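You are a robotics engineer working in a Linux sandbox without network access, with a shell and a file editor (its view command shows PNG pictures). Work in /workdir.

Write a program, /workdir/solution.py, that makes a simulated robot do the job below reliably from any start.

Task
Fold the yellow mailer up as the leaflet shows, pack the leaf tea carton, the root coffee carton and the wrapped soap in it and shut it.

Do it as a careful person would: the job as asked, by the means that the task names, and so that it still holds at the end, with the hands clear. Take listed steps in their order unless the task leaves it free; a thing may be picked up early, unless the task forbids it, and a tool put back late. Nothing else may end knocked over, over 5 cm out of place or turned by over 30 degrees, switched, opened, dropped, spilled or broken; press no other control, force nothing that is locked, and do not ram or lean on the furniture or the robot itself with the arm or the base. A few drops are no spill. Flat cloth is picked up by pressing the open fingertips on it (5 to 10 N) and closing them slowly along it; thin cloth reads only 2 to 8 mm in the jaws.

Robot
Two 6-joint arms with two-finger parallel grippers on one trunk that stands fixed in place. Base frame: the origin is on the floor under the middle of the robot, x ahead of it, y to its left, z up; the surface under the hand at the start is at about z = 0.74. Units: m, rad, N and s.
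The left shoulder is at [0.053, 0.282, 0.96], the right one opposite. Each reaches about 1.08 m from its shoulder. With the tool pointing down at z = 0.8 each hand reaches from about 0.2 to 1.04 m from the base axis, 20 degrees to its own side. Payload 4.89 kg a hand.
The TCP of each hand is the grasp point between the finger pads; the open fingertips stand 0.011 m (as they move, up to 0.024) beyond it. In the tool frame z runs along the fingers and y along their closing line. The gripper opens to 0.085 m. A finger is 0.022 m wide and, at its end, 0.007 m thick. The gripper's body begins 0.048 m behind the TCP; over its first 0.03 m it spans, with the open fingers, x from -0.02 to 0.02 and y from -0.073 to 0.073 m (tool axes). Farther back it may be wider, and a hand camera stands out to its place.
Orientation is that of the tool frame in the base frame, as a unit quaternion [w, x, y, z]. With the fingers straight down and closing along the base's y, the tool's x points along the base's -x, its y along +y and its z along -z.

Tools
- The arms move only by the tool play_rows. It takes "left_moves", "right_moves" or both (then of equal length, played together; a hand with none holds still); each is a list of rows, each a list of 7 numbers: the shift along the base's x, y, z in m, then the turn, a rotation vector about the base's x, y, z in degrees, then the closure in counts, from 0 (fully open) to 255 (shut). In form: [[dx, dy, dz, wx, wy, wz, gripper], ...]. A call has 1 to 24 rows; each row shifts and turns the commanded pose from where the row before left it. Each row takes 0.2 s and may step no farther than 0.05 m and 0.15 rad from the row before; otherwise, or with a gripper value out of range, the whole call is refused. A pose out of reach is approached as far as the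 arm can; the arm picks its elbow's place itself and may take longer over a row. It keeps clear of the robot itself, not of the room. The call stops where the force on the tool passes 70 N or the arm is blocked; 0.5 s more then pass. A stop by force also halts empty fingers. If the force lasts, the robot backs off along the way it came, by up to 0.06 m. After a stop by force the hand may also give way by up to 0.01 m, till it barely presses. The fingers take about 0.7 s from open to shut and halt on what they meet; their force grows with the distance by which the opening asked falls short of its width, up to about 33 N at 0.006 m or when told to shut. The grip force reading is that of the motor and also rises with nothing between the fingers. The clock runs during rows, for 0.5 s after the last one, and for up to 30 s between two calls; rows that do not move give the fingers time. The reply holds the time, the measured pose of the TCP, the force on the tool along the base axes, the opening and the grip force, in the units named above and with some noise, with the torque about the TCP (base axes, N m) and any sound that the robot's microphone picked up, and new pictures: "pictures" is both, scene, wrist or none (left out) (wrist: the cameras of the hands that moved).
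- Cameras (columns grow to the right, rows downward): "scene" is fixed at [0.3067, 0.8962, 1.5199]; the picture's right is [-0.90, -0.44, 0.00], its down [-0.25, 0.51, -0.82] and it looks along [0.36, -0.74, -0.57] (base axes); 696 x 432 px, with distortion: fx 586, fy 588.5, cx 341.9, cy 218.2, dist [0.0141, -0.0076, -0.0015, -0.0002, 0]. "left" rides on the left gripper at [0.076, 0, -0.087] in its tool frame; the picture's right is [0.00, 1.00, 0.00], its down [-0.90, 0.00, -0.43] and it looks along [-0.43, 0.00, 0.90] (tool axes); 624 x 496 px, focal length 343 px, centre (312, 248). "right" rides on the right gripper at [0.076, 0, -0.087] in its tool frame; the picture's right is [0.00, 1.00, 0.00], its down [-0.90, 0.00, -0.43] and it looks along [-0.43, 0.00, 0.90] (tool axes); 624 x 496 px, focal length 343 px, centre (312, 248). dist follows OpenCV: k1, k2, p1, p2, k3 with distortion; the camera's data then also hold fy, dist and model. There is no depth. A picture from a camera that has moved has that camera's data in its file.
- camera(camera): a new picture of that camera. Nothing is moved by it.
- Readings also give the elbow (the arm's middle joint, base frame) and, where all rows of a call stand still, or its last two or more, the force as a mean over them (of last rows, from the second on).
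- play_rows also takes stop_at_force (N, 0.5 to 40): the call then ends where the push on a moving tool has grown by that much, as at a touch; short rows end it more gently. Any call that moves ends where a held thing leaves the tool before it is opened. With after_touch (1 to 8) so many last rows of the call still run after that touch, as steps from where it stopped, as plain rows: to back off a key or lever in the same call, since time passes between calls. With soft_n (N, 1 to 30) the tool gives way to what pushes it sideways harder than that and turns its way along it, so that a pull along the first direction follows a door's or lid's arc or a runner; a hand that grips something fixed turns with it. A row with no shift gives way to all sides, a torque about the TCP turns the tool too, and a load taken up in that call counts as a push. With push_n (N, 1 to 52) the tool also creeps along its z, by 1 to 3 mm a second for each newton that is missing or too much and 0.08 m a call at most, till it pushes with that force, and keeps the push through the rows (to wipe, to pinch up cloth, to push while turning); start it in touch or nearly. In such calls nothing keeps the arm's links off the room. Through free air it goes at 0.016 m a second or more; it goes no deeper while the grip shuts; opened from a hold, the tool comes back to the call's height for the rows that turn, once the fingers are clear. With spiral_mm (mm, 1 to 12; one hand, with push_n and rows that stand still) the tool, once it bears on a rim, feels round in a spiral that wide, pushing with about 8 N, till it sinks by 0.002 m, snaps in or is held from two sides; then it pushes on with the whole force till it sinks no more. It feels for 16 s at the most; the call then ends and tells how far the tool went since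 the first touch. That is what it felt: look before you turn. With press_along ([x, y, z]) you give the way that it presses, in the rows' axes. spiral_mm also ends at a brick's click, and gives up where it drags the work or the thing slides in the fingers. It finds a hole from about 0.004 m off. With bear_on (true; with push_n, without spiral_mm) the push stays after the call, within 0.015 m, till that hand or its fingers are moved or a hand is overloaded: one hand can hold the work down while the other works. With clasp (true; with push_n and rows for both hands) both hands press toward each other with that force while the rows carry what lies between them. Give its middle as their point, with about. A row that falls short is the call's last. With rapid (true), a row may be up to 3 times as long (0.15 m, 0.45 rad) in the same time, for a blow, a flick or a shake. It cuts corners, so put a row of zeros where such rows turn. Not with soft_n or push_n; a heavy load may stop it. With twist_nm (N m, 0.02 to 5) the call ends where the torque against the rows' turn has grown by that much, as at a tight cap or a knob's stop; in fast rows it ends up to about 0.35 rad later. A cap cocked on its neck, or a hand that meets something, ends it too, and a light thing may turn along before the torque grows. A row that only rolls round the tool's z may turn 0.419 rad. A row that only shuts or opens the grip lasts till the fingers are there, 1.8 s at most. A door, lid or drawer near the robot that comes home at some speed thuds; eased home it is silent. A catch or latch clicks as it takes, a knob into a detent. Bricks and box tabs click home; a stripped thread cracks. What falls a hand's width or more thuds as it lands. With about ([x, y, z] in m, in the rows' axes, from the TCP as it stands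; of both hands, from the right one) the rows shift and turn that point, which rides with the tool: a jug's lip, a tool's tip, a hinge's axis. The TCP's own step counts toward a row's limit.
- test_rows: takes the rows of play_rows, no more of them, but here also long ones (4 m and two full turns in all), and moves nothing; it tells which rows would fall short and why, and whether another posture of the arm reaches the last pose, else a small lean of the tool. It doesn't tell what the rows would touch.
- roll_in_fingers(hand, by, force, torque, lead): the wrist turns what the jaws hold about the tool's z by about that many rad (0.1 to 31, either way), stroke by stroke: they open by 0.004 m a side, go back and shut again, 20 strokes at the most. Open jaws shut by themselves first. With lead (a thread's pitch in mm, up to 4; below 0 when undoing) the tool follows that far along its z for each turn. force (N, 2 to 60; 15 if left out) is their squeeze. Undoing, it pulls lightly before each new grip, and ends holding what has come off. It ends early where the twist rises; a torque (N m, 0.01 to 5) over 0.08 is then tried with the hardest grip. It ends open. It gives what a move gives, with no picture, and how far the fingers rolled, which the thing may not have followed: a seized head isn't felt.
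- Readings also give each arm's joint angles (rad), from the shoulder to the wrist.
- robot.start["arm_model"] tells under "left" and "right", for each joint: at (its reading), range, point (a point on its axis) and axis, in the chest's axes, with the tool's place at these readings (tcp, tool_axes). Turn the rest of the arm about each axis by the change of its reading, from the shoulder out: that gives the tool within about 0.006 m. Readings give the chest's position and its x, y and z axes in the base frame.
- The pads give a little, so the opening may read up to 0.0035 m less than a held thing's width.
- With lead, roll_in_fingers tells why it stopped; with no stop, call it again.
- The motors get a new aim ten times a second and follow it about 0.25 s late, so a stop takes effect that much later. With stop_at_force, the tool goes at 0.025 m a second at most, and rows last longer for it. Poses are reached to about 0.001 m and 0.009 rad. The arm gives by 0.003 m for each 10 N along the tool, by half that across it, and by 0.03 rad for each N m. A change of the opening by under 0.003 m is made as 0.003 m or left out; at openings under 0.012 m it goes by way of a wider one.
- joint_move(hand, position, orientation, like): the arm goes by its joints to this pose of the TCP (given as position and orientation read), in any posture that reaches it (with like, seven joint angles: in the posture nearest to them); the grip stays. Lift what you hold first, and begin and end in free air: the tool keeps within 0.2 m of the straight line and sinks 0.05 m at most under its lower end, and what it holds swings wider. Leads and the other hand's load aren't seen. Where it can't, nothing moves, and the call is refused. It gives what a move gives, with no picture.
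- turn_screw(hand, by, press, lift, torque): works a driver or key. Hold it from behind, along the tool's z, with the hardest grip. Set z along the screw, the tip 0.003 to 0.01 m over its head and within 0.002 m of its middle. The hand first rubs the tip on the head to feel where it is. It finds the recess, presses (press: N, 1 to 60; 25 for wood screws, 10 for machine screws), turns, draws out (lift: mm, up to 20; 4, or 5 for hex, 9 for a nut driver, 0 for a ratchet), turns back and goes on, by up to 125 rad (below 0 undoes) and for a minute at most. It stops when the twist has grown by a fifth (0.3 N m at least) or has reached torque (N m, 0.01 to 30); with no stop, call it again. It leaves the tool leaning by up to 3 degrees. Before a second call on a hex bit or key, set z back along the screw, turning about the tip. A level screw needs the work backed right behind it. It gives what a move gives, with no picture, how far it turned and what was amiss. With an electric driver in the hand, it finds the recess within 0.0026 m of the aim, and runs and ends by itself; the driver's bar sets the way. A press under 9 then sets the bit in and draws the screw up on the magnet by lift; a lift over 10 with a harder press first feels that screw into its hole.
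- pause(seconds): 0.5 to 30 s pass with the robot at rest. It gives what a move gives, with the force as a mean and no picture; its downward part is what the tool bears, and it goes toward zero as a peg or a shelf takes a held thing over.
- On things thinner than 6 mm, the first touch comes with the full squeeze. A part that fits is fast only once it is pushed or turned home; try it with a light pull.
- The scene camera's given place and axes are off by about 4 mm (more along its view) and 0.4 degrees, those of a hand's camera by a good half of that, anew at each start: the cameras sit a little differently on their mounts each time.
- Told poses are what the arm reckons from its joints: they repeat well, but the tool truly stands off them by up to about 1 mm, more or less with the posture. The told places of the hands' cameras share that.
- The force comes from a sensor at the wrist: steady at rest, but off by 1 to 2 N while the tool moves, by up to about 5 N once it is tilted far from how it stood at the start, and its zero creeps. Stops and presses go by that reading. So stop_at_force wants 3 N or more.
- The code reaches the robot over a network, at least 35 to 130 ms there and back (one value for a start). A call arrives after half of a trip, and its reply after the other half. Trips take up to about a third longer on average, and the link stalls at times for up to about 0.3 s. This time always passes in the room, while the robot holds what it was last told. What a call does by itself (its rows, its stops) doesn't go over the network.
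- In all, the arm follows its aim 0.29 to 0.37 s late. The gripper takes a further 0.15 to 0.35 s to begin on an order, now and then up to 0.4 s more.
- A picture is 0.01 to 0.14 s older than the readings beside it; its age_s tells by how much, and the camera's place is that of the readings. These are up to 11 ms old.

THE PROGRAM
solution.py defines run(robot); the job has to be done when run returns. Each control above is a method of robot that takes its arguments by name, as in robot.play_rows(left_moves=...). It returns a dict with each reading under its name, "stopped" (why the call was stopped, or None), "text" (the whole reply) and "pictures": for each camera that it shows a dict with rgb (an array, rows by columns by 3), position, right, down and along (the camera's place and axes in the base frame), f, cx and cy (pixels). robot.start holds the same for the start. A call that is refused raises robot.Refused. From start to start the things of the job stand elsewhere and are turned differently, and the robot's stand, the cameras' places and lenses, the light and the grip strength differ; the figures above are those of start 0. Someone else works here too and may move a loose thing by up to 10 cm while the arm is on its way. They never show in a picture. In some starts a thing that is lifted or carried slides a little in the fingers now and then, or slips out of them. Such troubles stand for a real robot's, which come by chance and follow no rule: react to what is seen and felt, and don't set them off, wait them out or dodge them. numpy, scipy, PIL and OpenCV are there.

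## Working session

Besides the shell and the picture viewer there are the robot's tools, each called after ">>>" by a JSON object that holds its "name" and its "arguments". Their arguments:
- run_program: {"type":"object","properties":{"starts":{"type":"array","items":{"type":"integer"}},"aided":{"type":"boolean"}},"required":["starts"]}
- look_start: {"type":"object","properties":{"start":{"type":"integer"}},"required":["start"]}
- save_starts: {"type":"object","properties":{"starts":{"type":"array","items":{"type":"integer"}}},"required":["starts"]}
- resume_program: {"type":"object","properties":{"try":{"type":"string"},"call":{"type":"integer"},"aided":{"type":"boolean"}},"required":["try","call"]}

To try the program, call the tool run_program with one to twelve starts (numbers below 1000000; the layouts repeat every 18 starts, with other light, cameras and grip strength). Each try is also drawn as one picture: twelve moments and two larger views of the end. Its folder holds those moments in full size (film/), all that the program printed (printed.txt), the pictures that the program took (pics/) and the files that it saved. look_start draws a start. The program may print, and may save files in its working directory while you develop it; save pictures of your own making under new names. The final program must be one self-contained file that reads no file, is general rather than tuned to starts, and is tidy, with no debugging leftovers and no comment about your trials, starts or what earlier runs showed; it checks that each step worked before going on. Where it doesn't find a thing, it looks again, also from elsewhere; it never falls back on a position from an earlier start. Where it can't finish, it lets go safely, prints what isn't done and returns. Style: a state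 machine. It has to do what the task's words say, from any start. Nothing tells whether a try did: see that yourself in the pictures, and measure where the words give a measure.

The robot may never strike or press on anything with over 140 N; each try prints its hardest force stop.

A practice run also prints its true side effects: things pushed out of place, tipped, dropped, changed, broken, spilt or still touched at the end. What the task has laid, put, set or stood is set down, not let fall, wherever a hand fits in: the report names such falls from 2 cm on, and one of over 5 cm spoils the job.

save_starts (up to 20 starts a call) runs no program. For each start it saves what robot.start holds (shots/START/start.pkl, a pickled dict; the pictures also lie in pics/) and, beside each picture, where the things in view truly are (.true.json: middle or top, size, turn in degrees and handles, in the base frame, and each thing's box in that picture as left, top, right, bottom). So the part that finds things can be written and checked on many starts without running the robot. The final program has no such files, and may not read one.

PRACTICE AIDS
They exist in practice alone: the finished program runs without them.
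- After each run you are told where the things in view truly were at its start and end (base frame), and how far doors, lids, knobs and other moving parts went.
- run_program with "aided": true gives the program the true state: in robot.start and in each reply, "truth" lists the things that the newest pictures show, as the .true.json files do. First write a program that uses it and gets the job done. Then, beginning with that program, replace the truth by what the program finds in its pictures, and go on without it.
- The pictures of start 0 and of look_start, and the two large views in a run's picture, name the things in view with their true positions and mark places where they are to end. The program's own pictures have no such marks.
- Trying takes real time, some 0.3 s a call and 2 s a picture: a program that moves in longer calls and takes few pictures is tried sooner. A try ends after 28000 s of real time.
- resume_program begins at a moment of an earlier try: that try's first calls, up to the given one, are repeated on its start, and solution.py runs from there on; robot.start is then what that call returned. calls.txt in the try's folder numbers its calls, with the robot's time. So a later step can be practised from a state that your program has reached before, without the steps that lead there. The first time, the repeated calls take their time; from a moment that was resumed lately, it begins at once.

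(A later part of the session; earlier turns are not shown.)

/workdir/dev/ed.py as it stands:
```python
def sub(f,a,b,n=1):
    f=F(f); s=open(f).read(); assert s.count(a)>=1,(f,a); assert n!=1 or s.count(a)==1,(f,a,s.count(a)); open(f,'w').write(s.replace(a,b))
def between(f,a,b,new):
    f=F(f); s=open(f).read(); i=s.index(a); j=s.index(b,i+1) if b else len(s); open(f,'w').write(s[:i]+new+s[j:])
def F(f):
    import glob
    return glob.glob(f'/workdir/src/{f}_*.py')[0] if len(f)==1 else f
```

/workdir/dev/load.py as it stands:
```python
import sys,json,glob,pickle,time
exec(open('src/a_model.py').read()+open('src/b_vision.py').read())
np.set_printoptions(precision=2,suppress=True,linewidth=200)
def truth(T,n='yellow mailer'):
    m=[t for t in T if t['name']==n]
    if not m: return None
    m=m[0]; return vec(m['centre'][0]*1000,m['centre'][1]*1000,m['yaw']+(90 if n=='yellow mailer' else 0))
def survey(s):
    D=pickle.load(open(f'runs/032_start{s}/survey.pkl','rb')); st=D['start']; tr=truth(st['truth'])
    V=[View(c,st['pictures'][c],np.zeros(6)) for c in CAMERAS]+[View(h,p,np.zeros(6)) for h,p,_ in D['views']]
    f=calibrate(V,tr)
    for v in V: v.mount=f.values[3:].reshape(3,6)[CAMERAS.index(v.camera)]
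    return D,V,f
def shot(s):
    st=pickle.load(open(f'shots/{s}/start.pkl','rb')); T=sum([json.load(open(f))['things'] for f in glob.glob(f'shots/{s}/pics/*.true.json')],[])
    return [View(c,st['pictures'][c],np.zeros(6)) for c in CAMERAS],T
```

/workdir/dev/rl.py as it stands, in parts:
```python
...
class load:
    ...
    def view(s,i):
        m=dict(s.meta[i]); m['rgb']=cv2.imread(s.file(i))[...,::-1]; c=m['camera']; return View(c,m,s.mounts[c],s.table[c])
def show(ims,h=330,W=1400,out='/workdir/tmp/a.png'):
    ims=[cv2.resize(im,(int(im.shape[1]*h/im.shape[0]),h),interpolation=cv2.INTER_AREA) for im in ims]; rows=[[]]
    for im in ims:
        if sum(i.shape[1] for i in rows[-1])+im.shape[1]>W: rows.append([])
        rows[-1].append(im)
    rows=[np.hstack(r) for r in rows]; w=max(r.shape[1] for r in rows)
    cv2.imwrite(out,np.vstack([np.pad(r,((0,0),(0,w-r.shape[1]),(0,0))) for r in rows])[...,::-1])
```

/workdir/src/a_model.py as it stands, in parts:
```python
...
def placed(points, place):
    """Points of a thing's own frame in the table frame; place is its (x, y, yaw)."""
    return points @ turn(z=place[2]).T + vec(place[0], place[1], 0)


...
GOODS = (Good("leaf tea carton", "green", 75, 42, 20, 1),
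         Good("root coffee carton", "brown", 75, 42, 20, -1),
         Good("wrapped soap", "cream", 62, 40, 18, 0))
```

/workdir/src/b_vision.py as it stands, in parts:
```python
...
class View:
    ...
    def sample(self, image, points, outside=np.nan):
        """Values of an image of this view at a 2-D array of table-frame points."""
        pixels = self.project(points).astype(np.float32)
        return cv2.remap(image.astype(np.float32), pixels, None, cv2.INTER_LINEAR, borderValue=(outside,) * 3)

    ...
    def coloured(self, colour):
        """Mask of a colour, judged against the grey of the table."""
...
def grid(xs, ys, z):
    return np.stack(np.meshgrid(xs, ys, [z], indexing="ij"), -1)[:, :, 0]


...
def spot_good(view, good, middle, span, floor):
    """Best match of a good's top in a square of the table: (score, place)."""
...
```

```bash
cd /workdir; grep -v " mv " runs/034_start18/log.txt | cut -c1-190; grep -E "DONE|FOLD|GOOD pack" runs/034_start20/log.txt | cut -c1-190
```

```text
0s #3 FIT survey/_search_mailer [705.8  -7.5 -11.2] err [-0.4 -1.2  0.3] share 0.54 moved [0.8 2.5 1.3]
35s #21 GOOD survey leaf tea carton [749.7 274.6  69.3] err None
35s #21 GOOD survey root coffee carton [ 769.4 -294.1  -78.8] err None
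35s #21 GOOD survey wrapped soap [ 884.3 -233.    38.8] err None
50s #25 FIT survey/_observe [705.5  -7.4 -11.3] err [-0.9 -1.1  0.1] share 0.91 moved [ 0.9 -0.   0. ]
50s #25 DONE SURVEY resume at 22 
60s #35 FIT make_room/_observe [705.4  -7.6 -11.3] err [-1.  -1.3  0.1] share 0.90 moved [-0.1 -0.2 -0. ]
60s #35 DONE MAKE_ROOM resume at 32 
65s #39 FIT back_wall/_slide/_track [705.2  -7.1 -11.4] err [-1.1 -0.7  0. ] share 0.84 moved [-0.2  0.5 -0.1]
74s #48 FIT back_wall/_slide/_track [669.4  -6.4  -2.6] err [-0.9 -0.8 -0. ] share 0.59 moved [10.4  0.7 -2.7]
76s #52 FIT back_wall/_slide/_track [660.4  -6.4  -0.4] err [-0.9 -0.7 -0.1] share 0.59 moved [ 1.5  0.  -0.4]
82s #57 FIT back_wall/_slide/_observe [659.6  -6.8  -0.1] err [-0.7 -1.1  0.2] share 0.90 moved [-0.8 -0.4  0.3]
89s #62 FIT back_wall/_track [660.8  -6.   -0.2] err [ 0.6 -0.4  0.2] share 0.93 moved [ 1.1  0.8 -0. ]
129s #81 FIT back_wall/_confirm/_observe [658.3  -4.3   0.9] err [-0.4 -1.3 -0. ] share 0.77 moved [-2.5  1.7  1. ] back wall=88(None)
129s #81 FOLD back wall 88 true None
129s #81 DONE BACK_WALL resume at 78 LBE=-21 LFE=1 RBE=-21 RW=10
134s #85 FIT front_wall/_hold_base/_track [657.9  -3.6   0.8] err [-1.  -0.6  0. ] share 0.72 moved [-0.3  0.8 -0. ] back wall=88(87.5)
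169s #99 FIT front_wall/_confirm/_observe [659.1  -4.6   0.5] err [-0.9 -1.4 -0. ] share 0.70 moved [ 1.1 -1.  -0.3] back wall=88(None) front wall=85(None)
169s #99 FOLD front wall 80 true None
169s #99 DONE FRONT_WALL resume at 96 LBE=-21 LFE=-15 RBE=-21 RFE=-15 RW=10
174s #103 FIT ears/_slide/_track [658.1  -3.9   0.3] err [-1.5 -0.9  0. ] share 0.60 moved [-0.9  0.7 -0.2] back wall=87(None) front wall=95(None)
181s #112 FIT ears/_slide/_track [628.1  -3.6   0.1] err [-0.9 -0.6  0.1] share 0.59 moved [7.1 0.3 0.1] back wall=85(None) front wall=86(None)
182s #116 FIT ears/_slide/_track [621.4  -3.5  -0.1] err [-0.6 -0.5 -0.1] share 0.61 moved [ 0.4  0.1 -0.1] back wall=84(None) front wall=86(None)
189s #121 FIT ears/_slide/_observe [620.5  -4.1   0.2] err [-0.5 -1.   0.2] share 0.73 moved [-0.9 -0.6  0.3] back wall=85(None) front wall=84(None)
194s #125 FIT ears/_pin_base/_hold_base/_track [619.7  -3.6   0. ] err [-1.3 -0.7  0. ] share 0.68 moved [-0.7  0.5 -0.2] back wall=84(84.2) front wall=85(84.9)
246s #147 FIT ears/_confirm/_observe [623.8  -5.3  -2.4] err [-0.2 -1.3  0.5] share 0.80 moved [ 4.  -1.7 -2.5] back wall=89(None) front wall=78(None)
246s #147 FOLD left front ear 88 true 96.6
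246s #147 FOLD left back ear 88 true None
252s #151 FIT ears/_pin_base/_hold_base/_track [623.   -5.   -2.4] err [-1.  -1.2  0.4] share 0.73 moved [-0.7  0.3  0. ] back wall=88(87.6) front wall=79(78.4)
306s #173 FIT ears/_confirm/_observe [624.2  -5.6  -2.3] err [-0.1 -1.6  0.3] share 0.89 moved [ 1.2 -0.6  0.1] back wall=89(None) front wall=85(None)
306s #173 FOLD right front ear 88 true None
306s #173 FOLD right back ear 84 true 86.5
306s #173 DONE EARS resume at 170 LBE=82 LFE=97 LW=1 RBE=86 RW=10
311s #177 FIT side_walls/_once/_side_wall/_slide/_track [623.1  -4.5  -2.4] err [-0.9 -0.4  0.5] share 0.85 moved [-1.1  1.1 -0. ] back wall=87(None) front wall=88(None)
317s #185 FIT side_walls/_once/_side_wall/_slide/_track [622.   -4.   -0.7] err [-1.  -0.3 -0.1] share 0.78 moved [ 1.   0.5 -0.7] back wall=88(None) front wall=87(None)
323s #190 FIT side_walls/_once/_side_wall/_slide/_observe [622.3  -5.   -0.2] err [-0.  -1.4  0.1] share 0.87 moved [ 0.3 -1.1  0.5] back wall=88(None) front wall=85(None)
329s #194 FIT side_walls/_once/_side_wall/_pin_base/_hold_base/_track [621.7  -4.7  -0.2] err [-0.3 -1.2  0.3] share 0.82 moved [-0.6  0.3  0. ] back wall=88(87.3) front wall=86(85.6)
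373s #212 FIT side_walls/_once/_side_wall/_confirm/_observe [622.6  -4.7   0.1] err [-0.  -1.1  0.4] share 0.90 moved [0.9 0.  0.3] back wall=89(None) front wall=88(None)
373s #212 FOLD right outer wall 88 true 89.6
378s #216 FIT side_walls/_once/_side_wall/_pin_base/_hold_base/_track [621.8  -1.9  -0.1] err [-1.2  1.7  0.4] share 0.84 moved [-0.8  2.8 -0.2] back wall=89(88.0) front wall=89(87.9)
418s #234 FIT side_walls/_once/_side_wall/_confirm/_observe [622.9  -4.2   0.3] err [-0.1 -0.6  0.3] share 0.92 moved [ 1.1 -2.3  0.3] back wall=90(None) front wall=89(None)
418s #234 FOLD left outer wall 88 true 89.6
418s #234 DONE SIDE_WALLS resume at 231 LFE=90 LIW=96 LOW=90 LWT=84 LW=1 RBE=90 RFE=90 RIW=96 ROW=90 RWT=83 RW=10
424s #238 FIT pack/_slide/_track [622.   -5.2   0. ] err [-1.1 -1.5  0.3] share 0.84 moved [-0.9 -1.  -0.2] back wall=90(89.2) front wall=89(89.3)
431s #246 FIT pack/_slide/_track [667.3  -3.3  -0.4] err [-0.7 -1.2  0.2] share 0.85 moved [-4.7  1.9 -0.4] back wall=89(89.6) front wall=89(89.3)
437s #251 FIT pack/_slide/_observe [667.8  -3.2  -0.3] err [-0.5 -1.2  0.2] share 0.94 moved [0.5 0.1 0.1] back wall=90(None) front wall=89(None)
441s #253 GOOD pack/_once/_pack_good/_pick/_find_good leaf tea carton [749.2 274.7  70. ] err [-1.8 -1.3  0. ]
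446s #256 GOOD pack/_once/_pack_good/_pick leaf tea carton [750.5 275.9  69.7] err [-0.5 -0.1 -0.3]
456s #264 FIT pack/_once/_pack_good/_track [667.8  -2.3  -0.1] err [-0.4 -0.2  0.4] share 0.93 moved [0.  0.9 0.2] back wall=90(None) front wall=89(89.4)
472s #272 GOOD pack/_once/_pack_good/_packed leaf tea carton [674.   51.9  -3. ] err [ 0.  -2.1  0. ]
478s #275 GOOD pack/_once/_pack_good/_pick/_find_good root coffee carton [ 769.2 -293.6  -78.9] err [-0.8  0.4  0.1]
483s #278 GOOD pack/_once/_pack_good/_pick root coffee carton [ 768.8 -294.4  -78.7] err [-1.2 -0.4  0.3]
492s #286 FIT pack/_once/_pack_good/_track [666.9  -3.   -0.5] err [-1.3 -1.1 -0. ] share 0.93 moved [-0.9 -0.7 -0.4] back wall=89(None) front wall=91(89.4)
508s #294 GOOD pack/_once/_pack_good/_packed root coffee carton [ 672.   -59.6 -176. ] err [-0.   0.4 -0. ]
511s #297 GOOD pack/_once/_pack_good/_pick/_find_good wrapped soap [ 884.5 -232.3   38.8] err [-0.5  0.7  0.8]
516s #300 GOOD pack/_once/_pack_good/_pick wrapped soap [ 884.  -232.3   38.4] err [-1.   0.7  0.4]
524s #308 FIT pack/_once/_pack_good/_track [666.9  -4.   -0.5] err [-1.7 -1.2 -0. ] share 0.92 moved [ 0. -1. -0.] back wall=89(89.6) front wall=91(89.4)
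535s #313 GOOD pack/_once/_pack_good/_packed wrapped soap [671.5  -4.   -0.4] err [-0.5 -0.   0.6]
541s #318 FIT pack/_observe [668.   -4.1  -0.2] err [-0.7 -1.1  0.3] share 0.93 moved [ 1.1 -0.1  0.3] back wall=90(None) front wall=89(None)
541s #318 DONE PACK resume at 315 LBE=90 LFE=90 LIW=96 LOW=90 LWT=84 LW=1 RBE=90 RFE=90 RIW=96 ROW=90 RWT=83 RW=10
543s #322 FIT wings/_hold_side/_track [668.   -3.8  -0.1] err [-0.7 -0.9  0.4] share 0.90 moved [0.  0.3 0.1] back wall=90(None) front wall=89(89.4)
570s #338 FIT wings/_confirm/_observe [669.7  -0.8   0.3] err [-0.3 -1.2  0.3] share 0.90 moved [1.7 3.  0.4] back wall=89(None) front wall=89(None)
570s #338 FOLD left wing 94 true 93.4
572s #342 FIT wings/_hold_side/_track [669.6  -0.4   0.4] err [-0.4 -0.7  0.3] share 0.88 moved [-0.1  0.4  0.1] back wall=89(None) front wall=89(89.4)
598s #356 FIT wings/_confirm/_observe [670.5  -0.1   0.4] err [-0.2 -1.1  0.1] share 0.95 moved [0.9 0.3 0. ] back wall=89(None) front wall=89(None)
598s #356 FOLD right wing 88 true 91.0
598s #356 DONE WINGS resume at 353 LBE=90 LFE=90 LIW=85 LOW=90 LWT=95 LW=94 RFE=90 RIW=96 ROW=90 RWT=83 RW=91
600s #360 FIT flap/_hold_side/_track [670.3   0.3   0.4] err [-0.5 -0.7  0.1] share 0.95 moved [-0.2  0.4  0. ] back wall=89(None) front wall=89(89.5)
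630s #375 FIT flap/_confirm/_observe [671.7  -0.3   0.5] err [ 0.4 -1.3  0.2] share 0.96 moved [ 1.4 -0.6  0.1] back wall=90(None) front wall=88(None)
630s #375 FOLD flap 46 true 45.2
630s #375 DONE FLAP resume at 372 F=45 LFE=90 LIW=85 LOW=90 LWT=95 LW=93 RFE=90 RIW=96 ROW=90 RWT=83 RW=91
632s #379 FIT shut/_hold_side/_track [671.7   0.    0.5] err [ 0.5 -0.8  0.2] share 0.95 moved [0.  0.3 0. ] back wall=90(None) front wall=88(89.5)
663s #395 FIT shut/_confirm/_observe [671.9  -0.3   0.7] err [ 0.1 -1.1  0.4] share 0.98 moved [ 0.2 -0.3  0.2] back wall=91(91.2) front wall=88(89.2)
663s #395 FOLD lid 90 true 91.3
663s #395 DONE SHUT resume at 392 BW=91 F=88 FW=89 LFE=90 LIW=85 LOW=90 LWT=95 LW=93 L=91 RFE=90 RIW=96 ROW=90 RWT=83 RW=91
48s #25 DONE SURVEY resume at 22 
84s #53 DONE MAKE_ROOM resume at 50 
157s #100 FOLD back wall 88 true None
157s #100 DONE BACK_WALL resume at 97 LBE=-21 LW=11 RBE=-21
195s #118 FOLD front wall 82 true None
195s #118 DONE FRONT_WALL resume at 115 LBE=-21 LFE=-16 LW=11 RBE=-21 RFE=-16
269s #164 FOLD right front ear 88 true None
269s #164 FOLD right back ear 88 true 86.0
329s #190 FOLD left front ear 88 true 89.8
329s #190 FOLD left back ear 86 true 86.2
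329s #190 DONE EARS resume at 187 LBE=86 LFE=90 LW=11 RBE=86 RW=1
376s #212 FOLD left outer wall 88 true 89.5
426s #234 FOLD right outer wall 90 true 89.6
426s #234 DONE SIDE_WALLS resume at 231 LFE=90 LIW=95 LOW=90 LWT=84 LW=11 RBE=90 RFE=90 RIW=96 ROW=90 RWT=83 RW=1
450s #254 GOOD pack/_once/_pack_good/_pick/_find_good leaf tea carton [767.4 506.9  77.7] err [0.4 1.9 0.7]
456s #257 GOOD pack/_once/_pack_good/_pick leaf tea carton [766.7 505.5  77.5] err [-0.3  0.5  0.5]
483s #273 GOOD pack/_once/_pack_good/_packed leaf tea carton [ 722.7  172.2 -181.1] err [-0.3  1.2  0.9]
490s #276 GOOD pack/_once/_pack_good/_pick/_find_good root coffee carton [ 909.2 -168.7   46.6] err [ 1.2  1.3 -0.4]
494s #279 GOOD pack/_once/_pack_good/_pick root coffee carton [ 908.8 -167.9   46.8] err [ 0.8  2.1 -0.2]
518s #295 GOOD pack/_once/_pack_good/_packed root coffee carton [722.7  56.7  -0.1] err [0.7 0.7 0.9]
522s #298 GOOD pack/_once/_pack_good/_pick/_find_good wrapped soap None err None
525s #300 GOOD pack/_once/_pack_good/_pick/_find_good wrapped soap None err None
528s #302 GOOD pack/_once/_pack_good/_pick/_find_good wrapped soap None err None
532s #304 GOOD pack/_once/_pack_good/_pick/_find_good wrapped soap None err None
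```

View /workdir/runs/034_start18/film.png

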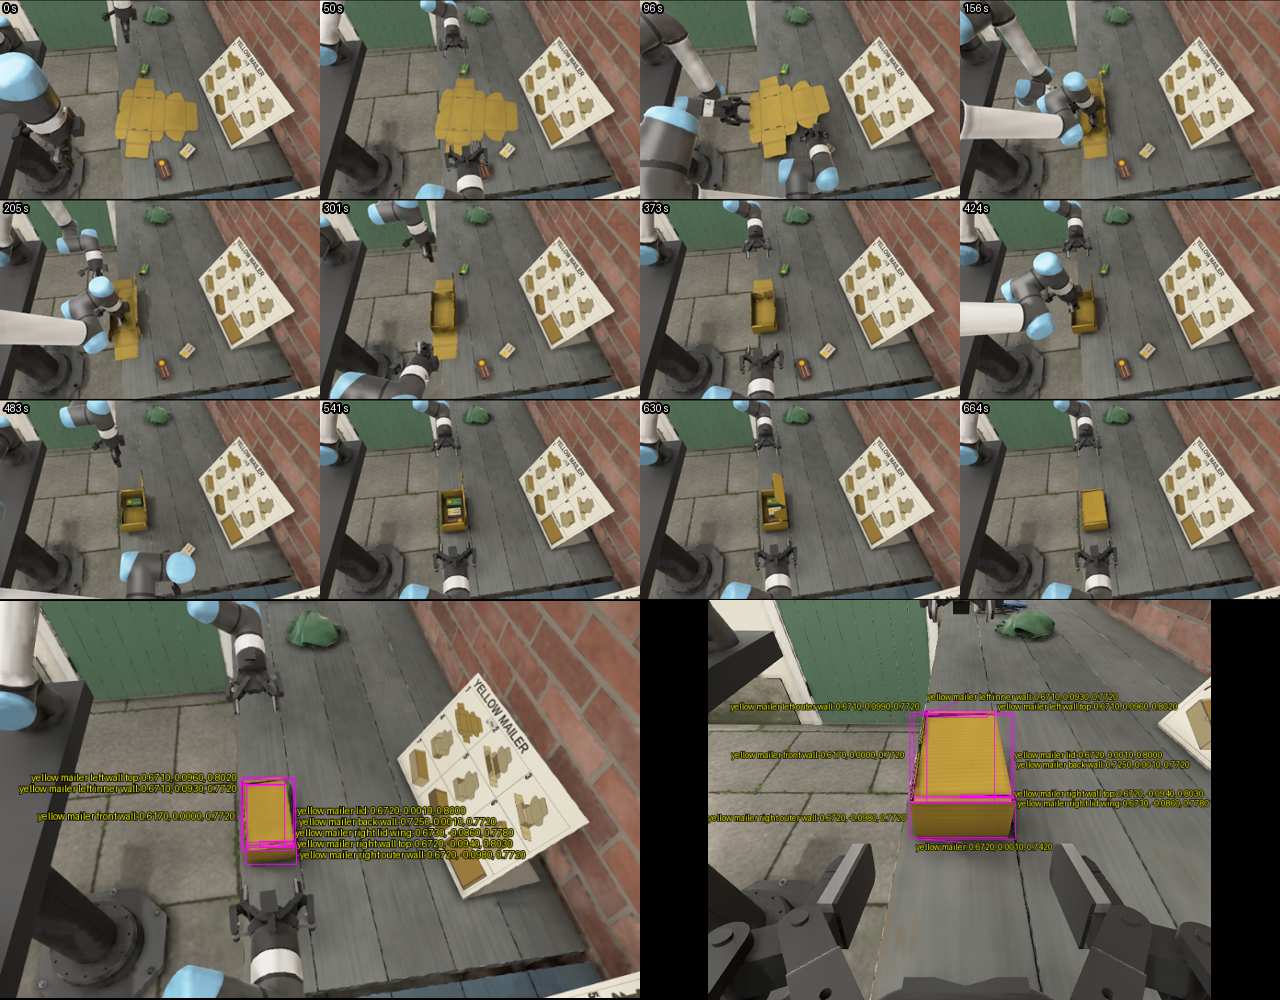

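```bash
cd /workdir && cat > tmp/t.py <<'E'
exec(open('dev/rl.py').read())
ims=[]
for n in ('34_18','34_20'):
  R=load(n)
  for f in R.fits:
    if f[0]=='good':
        g=[g for g in GOODS if g.name==f[3]][0]
        out=[spot_good(R.view(i),g,f[4],f[5],f[6]) for i in f[2]]
        print(n,f[1][-18:],g.name[:8],f[2],[(round(float(s),2),p) for s,p in out],f[7])
        if n=='34_20' and g.colour=='cream' and f[1].startswith('pack') and len(ims)<3:
            v=R.view(f[2][0]); r,g_,b=cv2.split(cv2.GaussianBlur(v.rgb,(0,0),1)/v.table_rgb)
            ims+=[np.ascontiguousarray(v.picture['rgb']),cv2.applyColorMap(np.clip((r/b-0.95)/0.3*255,0,255).astype(np.uint8),cv2.COLORMAP_JET)[...,::-1],np.dstack([v.coloured('cream')*255,v.yellow*255,v.coloured('grey')*255]).astype(np.uint8)]
show(ims,360,1400)
E
python3 tmp/t.py | sed 's/array//g'
```

```text
34_18 survey leaf tea [8, 9] [(1.57, ([748.6 , 274.59,  70.  ])), (0.7, ([ 884.6 , -229.41,   40.  ]))] None
34_18 survey root cof [8, 9] [(0.68, ([748.6 , 274.59,  70.  ])), (1.56, ([ 766.6 , -293.41,  -80.  ]))] None
34_18 survey wrapped  [8, 9] [(1.03, ([1102.6 ,  120.59,  170.  ])), (1.6, ([ 882.6 , -233.41,   40.  ]))] None
34_18 d/_pick/_find_good leaf tea [94] [(1.5, ([747.81, 274.76,  70.  ]))] [751. 276.  70.]
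34_18 e/_pack_good/_pick leaf tea [95] [(1.47, ([749.15, 272.66,  70.  ]))] [751. 276.  70.]
34_18 _pack_good/_packed leaf tea [99] [(1.48, ([671.81,  49.7 ,   0.  ]))] [674.  54.  -3.]
34_18 d/_pick/_find_good root cof [100] [(1.53, ([ 765.81, -294.3 ,  -80.  ]))] [ 770. -294.  -79.]
34_18 e/_pack_good/_pick root cof [101] [(1.46, ([ 769.18, -297.61,  -80.  ]))] [ 770. -294.  -79.]
34_18 _pack_good/_packed root cof [105] [(1.49, ([ 670.93,  -57.  , -180.  ]))] [ 672.  -60. -176.]
34_18 d/_pick/_find_good wrapped  [106] [(1.58, ([ 880.93, -233.  ,   40.  ]))] [ 885. -233.   38.]
34_18 e/_pack_good/_pick wrapped  [107] [(1.6, ([ 882.54, -232.3 ,   40.  ]))] [ 885. -233.   38.]
34_18 _pack_good/_packed wrapped  [111] [(1.66, ([670.95,  -4.01,   0.  ]))] [672.  -4.  -1.]
34_20 survey leaf tea [8, 9] [(1.55, ([764.63, 504.83,  80.  ])), (0.69, ([ 996.63, -157.17,  120.  ]))] None
34_20 survey root cof [8, 9] [(0.75, ([1322.63,  508.83,   80.  ])), (1.49, ([ 904.63, -167.17,   50.  ]))] None
34_20 survey wrapped  [8, 9] [(0.99, ([1058.63,  560.83,   30.  ])), (1.5, ([ 998.63, -161.17,  120.  ]))] None
34_20 d/_pick/_find_good wrapped  [13] [(1.54, ([ 999.17, -160.89,  120.  ]))] [1003. -162.  113.]
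34_20 /_shift_good/_pick wrapped  [14] [(1.5, ([1001.63, -162.42,  120.  ]))] [1003. -162.  113.]
34_20 ft_good/_find_good wrapped  [15] [(1.25, ([ 807.17, -152.89,    0.  ]))] [ 809. -156.    0.]
34_20 d/_pick/_find_good leaf tea [88] [(1.53, ([765.15, 504.94,  80.  ]))] [767. 505.  77.]
34_20 e/_pack_good/_pick leaf tea [89] [(1.45, ([767.36, 508.9 ,  80.  ]))] [767. 505.  77.]
34_20 _pack_good/_packed leaf tea [93] [(1.52, ([ 721.22,  169.7 , -180.  ]))] [723. 171. 178.]
34_20 d/_pick/_find_good root cof [94] [(1.45, ([ 905.22, -168.3 ,   50.  ]))] [ 908. -170.   47.]
34_20 e/_pack_good/_pick root cof [95] [(1.46, ([ 907.22, -170.7 ,   50.  ]))] [ 908. -170.   47.]
34_20 _pack_good/_packed root cof [99] [(1.53, ([721.63,  57.38,   0.  ]))] [722.  56.  -1.]
34_20 d/_pick/_find_good wrapped  [100] [(1.14, ([ 807.63, -152.62,    0.  ]))] [ 809. -156.    0.]
34_20 d/_pick/_find_good wrapped  [101] [(1.02, ([1055.63,  597.38,   20.  ]))] [ 809. -156.    0.]
34_20 d/_pick/_find_good wrapped  [102] [(1.0, ([ 805.63, -160.62,  -10.  ]))] [ 809. -156.    0.]
34_20 d/_pick/_find_good wrapped  [103] [(0.95, ([1145.63,  303.38,  160.  ]))] [ 809. -156.    0.]
```

View /workdir/tmp/a.png

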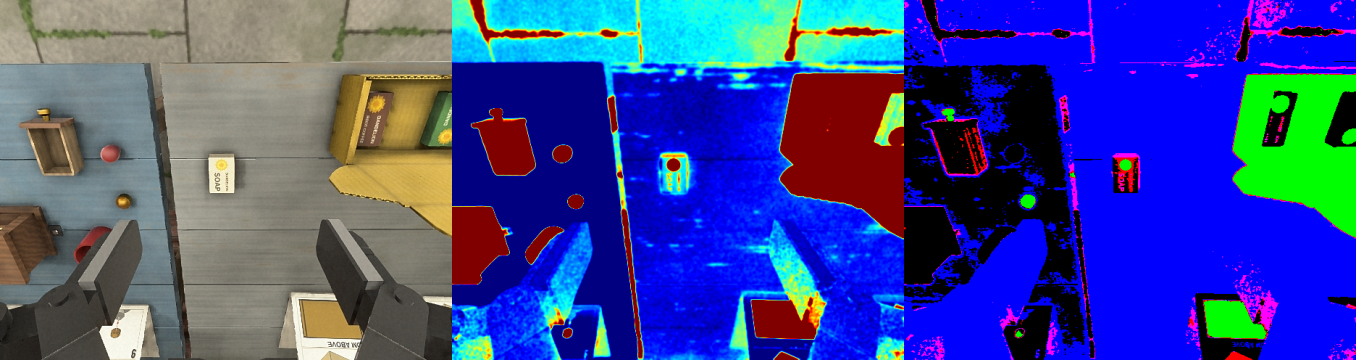

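```bash
cd /workdir && cat > tmp/t.py <<'E'
exec(open('dev/load.py').read())
exec(open('dev/rl.py').read())
soap=GOODS[2]
def stats(v,t):
    top=placed(grid(np.arange(-5,27,2),np.arange(-16,17,2),18),t); c=v.sample(v.rgb/v.table_rgb,top).reshape(-1,3)
    G=grid(np.arange(-70,71,4),np.arange(-70,71,4),0); ring=v.sample(v.rgb/v.table_rgb,placed(G,t))[(np.abs(G[...,:2]).max(-1)>50)&(v.sample(v.yellow,placed(G,t))==0)]
    if np.isnan(c).any() or len(ring)==0: return None
    return f'g {np.percentile(c[:,1],60):.2f} r/b {np.percentile(c[:,0]/c[:,2],40):.2f} | tab g {np.percentile(ring[:,1],85):.2f} r/b {np.percentile(ring[:,0]/ring[:,2],70):.2f}'
for s in range(36):
    V,T=shot(s); tr=truth(T); out=[]
    for v in V:
        around=placed(grid(np.arange(0,200,5),np.arange(-300,301,5),0),(*tr[:2],0)); v.table_rgb=np.median(v.sample(v.rgb,around)[v.sample(v.yellow,around)==0],axis=0)
        if v.camera!='left': out.append(f"{v.camera[0]} {v.table_rgb[1]:.0f} {stats(v,truth(T,soap.name))}")
    print(s,'   '.join(out))
for n in ('34_18','34_20'):
  R=load(n)
  for f in R.fits:
    if f[0]=='good' and f[3]==soap.name and f[7] is not None and not f[6]: print(n,f[2],stats(R.view(f[2][0]),f[7]))
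E
python3 tmp/t.py 2>/dev/null
```

```text
0 s 118 g 0.54 r/b 1.02 | tab g 1.15 r/b 1.03   r 121 g 1.79 r/b 1.12 | tab g 1.08 r/b 1.01
1 s 108 g 1.85 r/b 1.17 | tab g 1.21 r/b 0.98   r 119 g 1.89 r/b 1.14 | tab g 1.25 r/b 0.98
2 s 96 g 1.63 r/b 1.19 | tab g 1.04 r/b 0.98   r 57 g 0.88 r/b 0.97 | tab g 0.92 r/b 1.01
3 s 115 g 2.02 r/b 1.08 | tab g 1.22 r/b 0.97   r 137 g 1.78 r/b 1.04 | tab g 1.15 r/b 1.01
4 s 97 g 1.73 r/b 1.17 | tab g 1.13 r/b 0.99   r 128 g 1.89 r/b 1.12 | tab g 1.16 r/b 0.98
5 s 123 g 1.94 r/b 1.08 | tab g 1.22 r/b 0.97   r 88 g 2.82 r/b 1.00 | tab g 1.92 r/b 0.97
6 s 115 g 1.69 r/b 1.14 | tab g 1.17 r/b 0.99   r 146 g 1.73 r/b 1.02 | tab g 1.18 r/b 0.97
7 s 89 g 2.02 r/b 1.14 | tab g 1.30 r/b 1.03   r 117 g 1.90 r/b 1.17 | tab g 1.08 r/b 0.99
8 s 109 g 1.61 r/b 1.20 | tab g 1.09 r/b 1.01   r 123 g 1.77 r/b 1.19 | tab g 1.13 r/b 0.99
9 s 115 g 1.66 r/b 1.18 | tab g 1.05 r/b 0.99   r 86 g 2.30 r/b 1.16 | tab g 1.44 r/b 0.97
10 s 139 g 1.67 r/b 1.10 | tab g 1.14 r/b 1.00   r 143 g 1.70 r/b 1.07 | tab g 1.01 r/b 1.03
11 s 94 g 1.98 r/b 1.18 | tab g 1.22 r/b 0.98   r 75 g 2.72 r/b 1.10 | tab g 1.64 r/b 0.92
12 s 100 g 1.67 r/b 1.20 | tab g 1.15 r/b 0.98   r 115 g 1.35 r/b 1.14 | tab g 1.10 r/b 1.01
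13 s 90 g 1.78 r/b 1.19 | tab g 1.17 r/b 0.98   r 107 g 1.76 r/b 1.18 | tab g 1.10 r/b 0.99
14 s 100 g 1.82 r/b 1.19 | tab g 1.18 r/b 0.99   r 99 g 1.88 r/b 1.17 | tab g 1.18 r/b 0.99
15 s 108 g 1.75 r/b 1.18 | tab g 1.11 r/b 0.99   r 131 g 1.77 r/b 1.15 | tab g 1.08 r/b 1.00
16 s 110 g 1.70 r/b 1.15 | tab g 1.16 r/b 1.00   r 124 g 1.74 r/b 1.15 | tab g 1.08 r/b 1.00
17 s 122 g 1.79 r/b 1.18 | tab g 1.14 r/b 0.98   r 134 g 1.82 r/b 1.17 | tab g 1.18 r/b 0.99
18 s 92 g 1.74 r/b 1.15 | tab g 1.11 r/b 0.98   r 133 g 1.80 r/b 1.16 | tab g 1.06 r/b 0.99
19 s 93 g 0.45 r/b 1.00 | tab g 1.24 r/b 1.05   r 114 g 1.71 r/b 1.20 | tab g 1.10 r/b 1.01
20 s 132 g 1.72 r/b 1.09 | tab g 1.09 r/b 1.01   r 133 g 1.65 r/b 1.10 | tab g 1.02 r/b 0.99
21 s 110 g 1.88 r/b 1.12 | tab g 1.14 r/b 0.99   r 129 g 1.91 r/b 1.06 | tab g 1.11 r/b 1.01
22 s 105 g 1.78 r/b 1.19 | tab g 1.13 r/b 0.99   r 99 g 1.95 r/b 1.16 | tab g 1.18 r/b 0.99
23 s 114 g 1.95 r/b 1.11 | tab g 1.24 r/b 0.96   r 137 g 1.81 r/b 1.00 | tab g 1.17 r/b 0.96
24 s 111 g 1.82 r/b 1.07 | tab g 1.19 r/b 0.98   r 95 g 2.29 r/b 1.01 | tab g 1.43 r/b 0.98
25 s 94 g 1.85 r/b 1.26 | tab g 1.10 r/b 1.00   r 89 g 1.92 r/b 1.17 | tab g 1.11 r/b 0.98
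26 s 103 g 1.80 r/b 1.19 | tab g 1.16 r/b 0.98   r 104 g 1.74 r/b 1.16 | tab g 1.10 r/b 0.98
27 s 147 g 1.33 r/b 1.02 | tab g 1.07 r/b 0.99   r 141 g 1.59 r/b 1.13 | tab g 1.02 r/b 1.01
28 s 103 g 1.64 r/b 1.14 | tab g 1.10 r/b 0.99   r 105 g 1.81 r/b 1.15 | tab g 1.14 r/b 0.96
29 s 102 g 1.98 r/b 1.20 | tab g 1.32 r/b 0.99   r 110 g 1.96 r/b 1.17 | tab g 1.18 r/b 0.97
30 s 113 g 1.68 r/b 1.16 | tab g 1.16 r/b 0.98   r 113 g 1.72 r/b 1.15 | tab g 1.13 r/b 0.99
31 s 100 g 1.73 r/b 1.18 | tab g 1.16 r/b 0.98   r 116 g 1.73 r/b 1.19 | tab g 1.09 r/b 1.02
32 s 105 g 2.16 r/b 0.64 | tab g 2.21 r/b 0.97   r 119 g 1.90 r/b 1.14 | tab g 1.15 r/b 1.00
33 s 193 g 1.10 r/b 1.26 | tab g 1.25 r/b 1.12   r 121 g 1.80 r/b 1.05 | tab g 1.11 r/b 1.00
34 s 115 g 1.79 r/b 1.15 | tab g 1.17 r/b 1.01   r 130 g 1.85 r/b 1.08 | tab g 1.13 r/b 0.97
35 s 112 g 1.78 r/b 1.18 | tab g 1.17 r/b 0.98   r 95 g 1.94 r/b 1.17 | tab g 1.20 r/b 0.97
34_18 [106] g 2.05 r/b 1.17 | tab g 1.22 r/b 0.99
34_18 [107] g 1.55 r/b 1.20 | tab g 0.97 r/b 1.00
34_20 [13] g 1.64 r/b 1.12 | tab g 1.02 r/b 0.99
34_20 [14] g 1.52 r/b 1.17 | tab g 0.98 r/b 0.99
34_20 [15] g 1.76 r/b 1.06 | tab g 1.15 r/b 0.97
34_20 [100] g 1.83 r/b 1.06 | tab g 1.23 r/b 0.98
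34_20 [101] None
34_20 [102] g 1.83 r/b 1.04 | tab g 1.22 r/b 0.98
34_20 [103] None
```

```bash
cd /workdir; ls -l --time-style=full-iso runs/034_start18/solution.py runs/034_start18/log.txt runs/034_start20/solution.py runs/034_start20/log.txt; nproc; awk '/DONE MAKE_ROOM/,/DONE FRONT_WALL/' runs/034_start18/log.txt | grep " mv " | cut -c1-150 | sed 's/  */ /g'
```

```text
-rw-r--r-- 1 agent agent 31081 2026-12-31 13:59:54.207748694 +0000 runs/034_start18/log.txt
-rw-r--r-- 1 agent agent 62061 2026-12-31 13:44:10.599168337 +0000 runs/034_start18/solution.py
-rw-r--r-- 1 agent agent 23072 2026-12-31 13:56:14.935738211 +0000 runs/034_start20/log.txt
-rw-r--r-- 1 agent agent 62061 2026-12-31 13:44:11.310203636 +0000 runs/034_start20/solution.py
2
65s #36 mv _slide:800 L[-14.7 184.2 116.1] F[-0.1 -0.6 0. ] w0.0 g17.7 R[ -14.6 -185.2 116.5] F[-0.6 -0.4 -0.9] w0.0 g19.5
66s #40 mv _press:744 L[ 4.8 184.7 30.9] F[ 0.9 -0. 0.6] w0.0 g17.9 R[ 4.8 -185.1 31.7] F[-1. -0.5 -1.3] w0.0 g18.8
68s #41 mv _press:745 L[ 4.5 184.8 17.9] F[-0.3 -0.3 0.1] w0.0 g18.0 R[ 4.7 -185. 18.7] F[-0.5 -0.3 -0.4] w0.0 g19.2
69s #42 mv _press:747 L[ 4.4 184.9 5.4] F[-0.3 -0.8 4.8] w0.0 g14.1 R[ 4.9 -185. 5.9] F[-0.7 -1.2 3.4] w0.0 g13.9
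70s #43 mv _press:752 L[ 4.4 184.9 5.2] F[-1.1 -0.8 8.5] w0.0 g13.4 R[ 4.9 -185. 5.7] F[-1.5 -1.6 8.2] w0.0 g13.0
71s #44 mv _press:752 L[ 4.5 184.9 5.2] F[-0.9 -0.7 10.6] w0.0 g13.9 R[ 4.9 -185. 5.7] F[-1.7 -1.8 10.5] w0.0 g14.1
74s #45 mv _slide:808 L[-74. 173.5 5.4] F[5. 0.7 9.6] w0.0 g14.0 R[ -2.4 -188.7 5.7] F[1.1 0.5 8.5] w0.0 g13.7
76s #49 mv _slide:808 L[-30.3 182.8 5.4] F[ 4.9 -1. 10.7] w0.0 g14.4 R[ 2.9 -185.2 5.8] F[ 2.5 -0.1 9.2] w0.0 g14.3
78s #53 mv _release_base:767 L[-40. 220. 150.] F[-0.7 -0.9 0. ] w0.0 g17.6 R[ -40.2 -220.2 151.2] F[ 0.3 -0.3 -1.5] w0.0 g19.5
82s #54 mv _observe:718 L[ -1.9 229.5 160. ] F[-2.4 -2.5 -2.1] w85.2 R[ 1.9 -229.8 160.8] F[-0.4 -0.1 -3.1] w84.9
88s #58 mv back_wall:1022 L[-105.8 -0.3 88.6] F[ 0.9 -3. 0.2] w85.2 R[ 170.8 -163.6 55.5] F[ 0.5 -0.9 -3.1] w0.0 g19.8
89s #59 mv back_wall:1022 L[-100.8 0.3 53.3] F[ 0.1 -2.8 1.1] w85.2 R[ 170.9 -163.5 55.7] F[ 1.2 -1. -3.2] w0.0 g19.7
90s #63 mv back_wall:1025 L[-100.5 -0.1 20.6] F[ 0. -2.6 0.5] w85.2 R[ 170.6 -159. 36.3] F[ 1. -0.2 -3.4] w0.0 g20.0
92s #64 mv back_wall:1026 L[-100.3 0. 0.4] F[ 0.8 -3.1 3. ] w85.2
93s #65 mv back_wall:1027 R[ 171. -103.5 36.2] F[ 0.4 -0.8 -3.4] w0.0 g19.2
96s #66 mv back_wall:1028 L[-100.8 0.3 40. ] F[ 0.3 -2.8 -0.6] w85.2
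97s #67 mv _press:744 L[-21. 0.1 38.3] F[ 0.6 -3.3 0.3] w85.2
98s #68 mv _press:745 L[-20.8 0.3 25.5] F[ 0.1 -3.2 1. ] w85.2
99s #69 mv _press:747 L[-19.7 0.2 13. ] F[ 3.3 -2.5 16.7] w85.2
100s #70 mv _press:752 L[-19.6 0.2 12.2] F[ 3.5 -2.6 24.6] w85.5
105s #71 mv back_wall:1034 R[ -23.8 -104.3 93.8] F[ 0.7 -1. -1.4] w0.0 g19.4
109s #72 mv back_wall:1035 R[ 28.3 -64.8 43.3] F[ 1.1 -0.4 1. ] w0.0 g19.1
111s #73 mv back_wall:1036 R[ 16.6 -65.3 31.6] F[12.8 0.3 14.2] w0.0 g19.4
115s #74 mv back_wall:1037 L[-20.2 0. 12.1] F[ 2.1 -2.5 24.7] w85.5 R[ 15. -65.3 29.2] F[10.1 -0.2 10. ] w0.0 g19.2
119s #75 mv back_wall:1038 R[ -17. -104.2 99.3] F[ 0.3 -0.6 -2.6] w0.0 g19.0
122s #76 mv back_wall:1040 R[ 96.8 -194.5 115.4] F[ 0. -0.2 -3. ] w0.0 g19.3
125s #77 mv back_wall:1042 L[-40.9 219.9 149.7] F[-0.3 -1.6 -0.3] w85.2
129s #78 mv _observe:718 L[ -0.8 230.6 159. ] F[-2.8 -3.2 -2. ] w85.2 R[ 1.8 -230.3 160.3] F[ 0.9 -0.5 -3.3] w84.9
134s #82 mv _hold_base:757 R[ -0.4 -34.9 115.6] F[-0.2 -1.1 -1.2] w84.9
136s #86 mv _press:744 R[ 19.3 -34.9 31.1] F[-0.2 -1.2 -0.4] w84.9
137s #87 mv _press:745 R[ 19.2 -34.9 17.4] F[-0. -0.8 -0.7] w84.9
139s #88 mv _press:747 R[ 19.2 -34.8 4.9] F[-3.7 -1.3 12.8] w85.5
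140s #89 mv _press:752 R[ 19.2 -34.7 4.8] F[-5. -2. 20.1] w85.5
140s #90 mv _press:752 R[ 19.2 -34.6 4.7] F[-6.8 -3.5 26.4] w85.5
146s #91 mv front_wall:1055 L[-136.1 55.1 -5. ] F[ 0.7 -3. 0.9] w0.0 g19.6
151s #92 mv front_wall:1055 L[-14.1 54.6 34.7] F[-10.9 -2.5 16.7] w0.0 g13.4
156s #93 mv front_wall:1057 L[-12.3 54.6 32.2] F[-7. -2.1 12.1] w0.0 g14.0 R[ 20.4 -34.3 4.7] F[-2.8 -2.3 25.1] w85.5
161s #94 mv front_wall:1058 L[-40.3 219.3 149.8] F[-0.1 -2. 0.2] w0.0 g19.8
164s #95 mv _release_base:767 R[ -39.5 -220.5 150.2] F[-0.1 0.2 -0.4] w84.9
169s #96 mv _observe:718 L[ 2.8 229.8 159.1] F[-2.2 -2.8 -1.4] w84.9 R[ -3. -230.6 160.9] F[ 0.5 -0.8 -4. ] w84.9
```

```bash
cd /workdir && awk '/DONE EARS/,/DONE SIDE_WALLS/' runs/034_start18/log.txt | grep " mv _side" | cut -c1-190 | sed 's/  */ /g'; grep -h "!!" runs/034_start*/log.txt | cut -c1-200| sed 's/  */ /g'; awk '/DONE FRONT_WALL/,/DONE EARS/' runs/034_start18/log.txt | grep " mv ears" | head -12| cut -c1-190 | sed 's/  */ /g';  awk '/DONE SIDE_WALLS/,/DONE PACK/' runs/034_start18/log.txt | grep -E " mv _(pick|carry|set|pack)" | head -16| cut -c1-190 | sed 's/  */ /g'; awk '/DONE WINGS/,/DONE SHUT/' runs/034_start18/log.txt | grep -E " mv (flap|shut)" | cut -c1-190 | sed 's/  */ /g';
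```

```text
341s #200 mv _side_wall:1089 R[ -82.7 -201.8 -11.6] F[-2.4 -1.2 -1.5] w0.0 g19.6
348s #201 mv _side_wall:1089 R[ 0.3 -137.2 86.9] F[ 1.2 -2.1 -2.3] w59.7
348s #202 mv _side_wall:1089 R[ 0.7 -129.3 88.9] F[ 1.1 -2.3 -2.8] w59.7
353s #203 mv _side_wall:1090 R[ 0.6 -86.7 15.9] F[1.1 3.8 4.7] w28.8 g2.3
356s #204 mv _side_wall:1092 R[ 0.9 -94.2 13.8] F[0.3 4.7 9.3] w9.3 g18.2
360s #205 mv _side_wall:1093 R[ -7.1 -95.4 78.6] F[-0.3 -0.1 -1.7] w0.0 g17.0
362s #206 mv _side_wall:1095 R[ -6.9 -93.5 65.6] F[-2.8 -0.1 14.9] w0.0 g14.0 !!heard: click, click
364s #207 mv _side_wall:1096 R[ -38.8 -220.2 152.1] F[-0.7 0.1 -1.5] w0.0 g16.9
390s #222 mv _side_wall:1089 L[-83.6 200.9 -12.6] F[ 0.2 -1.8 -0.1] w0.0 g17.2
395s #223 mv _side_wall:1089 L[ -0.9 137. 87.1] F[-1.5 -0.5 -1.5] w59.7
396s #224 mv _side_wall:1089 L[ -1.7 128.8 89.3] F[-2.1 -0.4 -2. ] w59.7
401s #225 mv _side_wall:1090 L[-1. 86.3 15.6] F[-1.5 -2.7 3.4] w29.1
404s #226 mv _side_wall:1092 L[-0.5 94.1 13.6] F[-3.1 -1.2 11.5] w9.6 g24.1
408s #227 mv _side_wall:1093 L[-8.8 95. 78.5] F[-0.7 0.3 -0.5] w0.0 g17.8
410s #228 mv _side_wall:1095 L[-9.1 92.6 65.3] F[-4.4 0.3 14.8] w0.0 g13.9 !!heard: click, click
412s #229 mv _side_wall:1096 L[-41.4 219.2 150.8] F[-0.5 -1.1 -0.5] w0.0 g17.5
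22s #16 mv _feel_edge:830 L[-119.9 264. -8.5] F[-1.1 -0.9 -0.7] w0.0 g18.9 !!stopped in row 12 (left hand): the force on the tool changed by as much as was asked; the commanded pose now l
33s #20 mv _feel_edge:830 R[-119.7 -264.8 -8.6] F[-0.2 -0.2 -0.5] w0.0 g16.6 !!stopped in row 13 (right hand): the force on the tool changed by as much as was asked; the commanded pose now 
362s #206 mv _side_wall:1095 R[ -6.9 -93.5 65.6] F[-2.8 -0.1 14.9] w0.0 g14.0 !!heard: click, click
410s #228 mv _side_wall:1095 L[-9.1 92.6 65.3] F[-4.4 0.3 14.8] w0.0 g13.9 !!heard: click, click
567s #333 mv _release_side:778 R[ -13. -112.6 93.7] F[ 0.2 -0.2 -4.2] w60.0 !!stopped in row 4 (right hand): the held thing left the tool; the commanded pose is now the measured one
625s #370 mv _release_side:778 L[-11.6 111.5 95.4] F[-3.2 -4.2 -1.8] w60.0 !!stopped in row 4 (left hand): the held thing left the tool; the commanded pose is now the measured one
658s #390 mv _release_side:778 L[-12.8 114.1 96. ] F[-2.8 -3.5 -1.3] w60.0 !!stopped in row 4 (left hand): the held thing left the tool; the commanded pose is now the measured one
21s #16 mv _feel_edge:830 L[-136.8 265.6 -8.1] F[-1.8 1.4 -0.3] w0.0 g18.1 !!stopped in row 11 (left hand): the force on the tool changed by as much as was asked; the commanded pose now l
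31s #20 mv _feel_edge:830 R[-136.8 -264.7 -8. ] F[-1.2 0.4 -0.2] w0.0 g18.1 !!stopped in row 11 (right hand): the force on the tool changed by as much as was asked; the commanded pose now 
367s #206 mv _side_wall:1095 L[-8.2 93.2 65.7] F[-3.1 0.5 15.4] w0.0 g12.2 !!heard: click, click
416s #228 mv _side_wall:1095 R[ -7.3 -93.8 65.7] F[-2.9 -0.4 14.7] w0.0 g11.9 !!heard: click, click
204s #131 mv ears:1069 L[-111.7 189.7 70.9] F[-2.3 -2.3 -0.7] w0.0 g19.6
205s #132 mv ears:1072 L[-105.1 124.1 25.4] F[-1.8 -1.9 -0.5] w0.0 g19.2
210s #133 mv ears:1073 L[-37.1 65.7 32.5] F[-1.4 -0.7 -1.1] w0.0 g19.9
213s #134 mv ears:1074 L[-37. 65.7 32.4] F[-1.6 -1. -0.9] w0.0 g19.5 R[ 6.9 -36.7 4.5] F[ 0.3 -4.5 19.9] w0.0 g13.9
219s #135 mv ears:1075 L[-91.3 154.4 50.9] F[-3.2 -2.6 -1.5] w0.0 g19.7
221s #136 mv ears:1075 L[-90.6 174.2 49.7] F[-1.9 -2.3 -1.1] w0.0 g19.3
223s #137 mv ears:1072 L[104.1 124.4 25.6] F[-2.4 -1.9 -0.6] w0.0 g20.1
227s #138 mv ears:1073 L[35.4 66.1 32.3] F[-2.9 -1.5 -1.1] w0.0 g19.0
231s #139 mv ears:1074 L[35.3 66.2 32.3] F[-2.6 -1.6 -1.3] w0.0 g20.0 R[ 6.5 -36.4 4.5] F[-0.3 -4. 20.1] w0.0 g14.3
236s #140 mv ears:1075 L[ 84.9 121.4 121.7] F[-2.7 -1.6 -1.3] w0.0 g19.8
238s #141 mv ears:1075 L[ 85.1 179.3 110.1] F[-2.4 -2.7 -1.5] w0.0 g19.2
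239s #142 mv ears:1076 L[-40.1 219.7 149.7] F[-1.9 -2.4 -1.2] w0.0 g19.1
446s #255 mv _pick:872 L[ 79.8 279.4 45.9] F[1.1 0.8 1.1] w63.9
448s #257 mv _pick:878 L[ 81.1 281.1 32.3] F[0.5 0.5 1.1] w63.9
450s #258 mv _pick:879 L[ 80.9 281.5 10.9] F[ 0.9 -0.1 0.9] w63.9
452s #259 mv _pick:883 L[ 81.2 280.9 11. ] F[0.5 0.7 0.5] w41.7 g5.3
453s #260 mv _carry:898 L[ 81. 280.9 43.1] F[ 0.8 -0.3 0.8] w41.7 g5.3
456s #261 mv _carry:898 L[ -6.5 239.7 43.5] F[-0.5 -0.8 -0.3] w41.7 g5.8
459s #265 mv _carry:898 L[ 4.9 29.7 84.8] F[-0.5 -0.5 0. ] w41.7 g5.7
463s #266 mv _set_down:907 L[ 5.7 29.9 14.2] F[-0.2 -0.2 0.2] w41.7 g5.3
465s #267 mv _set_down:912 L[ -4.8 29.8 104.5] F[-0.7 -1.1 -0.7] w47.1
466s #268 mv _pack_good:967 L[ 5.4 -12.7 33. ] F[ 0.1 -0.5 -0.1] w0.0 g19.2
469s #269 mv _pack_good:968 L[ 5.7 23.1 12.4] F[-1. -0.1 0. ] w0.0 g19.4
471s #270 mv _pack_good:969 L[ -5.1 -12. 92.7] F[-1. -0.4 0. ] w0.0 g19.7
472s #271 mv _pack_good:970 L[ -6.2 0.1 121.3] F[ 0.2 -0.8 -0.1] w84.9
474s #273 mv _pack_good:972 L[-41.7 220.2 150.5] F[-0.2 -1.5 -0.2] w84.9
483s #277 mv _pick:872 R[ 101. -290.1 47.2] F[ 1.2 -0.7 -1.5] w64.5
484s #279 mv _pick:878 R[ 100.6 -290.8 33.9] F[ 1.1 -0.1 -0.8] w64.5
609s #365 mv flap:1127 R[ 53.9 -29.5 191.6] F[ 1. 0.3 -1.2] w45.3
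612s #366 mv flap:1128 R[ 54.2 -29.4 191.1] F[ 0.8 -0.5 -1.1] w3.3 g18.8
616s #367 mv flap:1131 R[ 29.2 -29.8 169.9] F[-5.7 0.5 -3.4] w3.3 g19.2
618s #368 mv flap:1132 L[-11.2 90.9 73.1] F[-5.3 -3.6 21.1] w60.9 R[ 29.4 -29.9 169.6] F[-5.6 0.4 -2.1] w2.7 g18.5
624s #369 mv flap:1133 R[ -10.3 -220.2 221.4] F[-1.4 -1. -2.9] w30.0
640s #384 mv shut:1143 R[ 51.9 -10.1 227.4] F[ 0.2 -0. -0.5] w33.9
646s #385 mv shut:1144 R[-25.1 -9.3 97.8] F[-4. 0.2 2.1] w36.0
647s #386 mv shut:1144 R[-29.4 -9.2 84.7] F[-5.4 -0.4 1.2] w36.0
650s #387 mv shut:1145 R[-50.5 -9.2 60.8] F[1.5 0.1 2.2] w60.3
654s #388 mv shut:1147 L[-12.1 93.5 73.5] F[-6.6 -3.2 20.9] w60.9 g2.4 R[-50.2 -9.2 60.8] F[0.4 0.9 2.1] w60.0
657s #389 mv shut:1148 R[ -50.8 -108.3 173.6] F[ 0.2 -0.1 -0.6] w60.0
```

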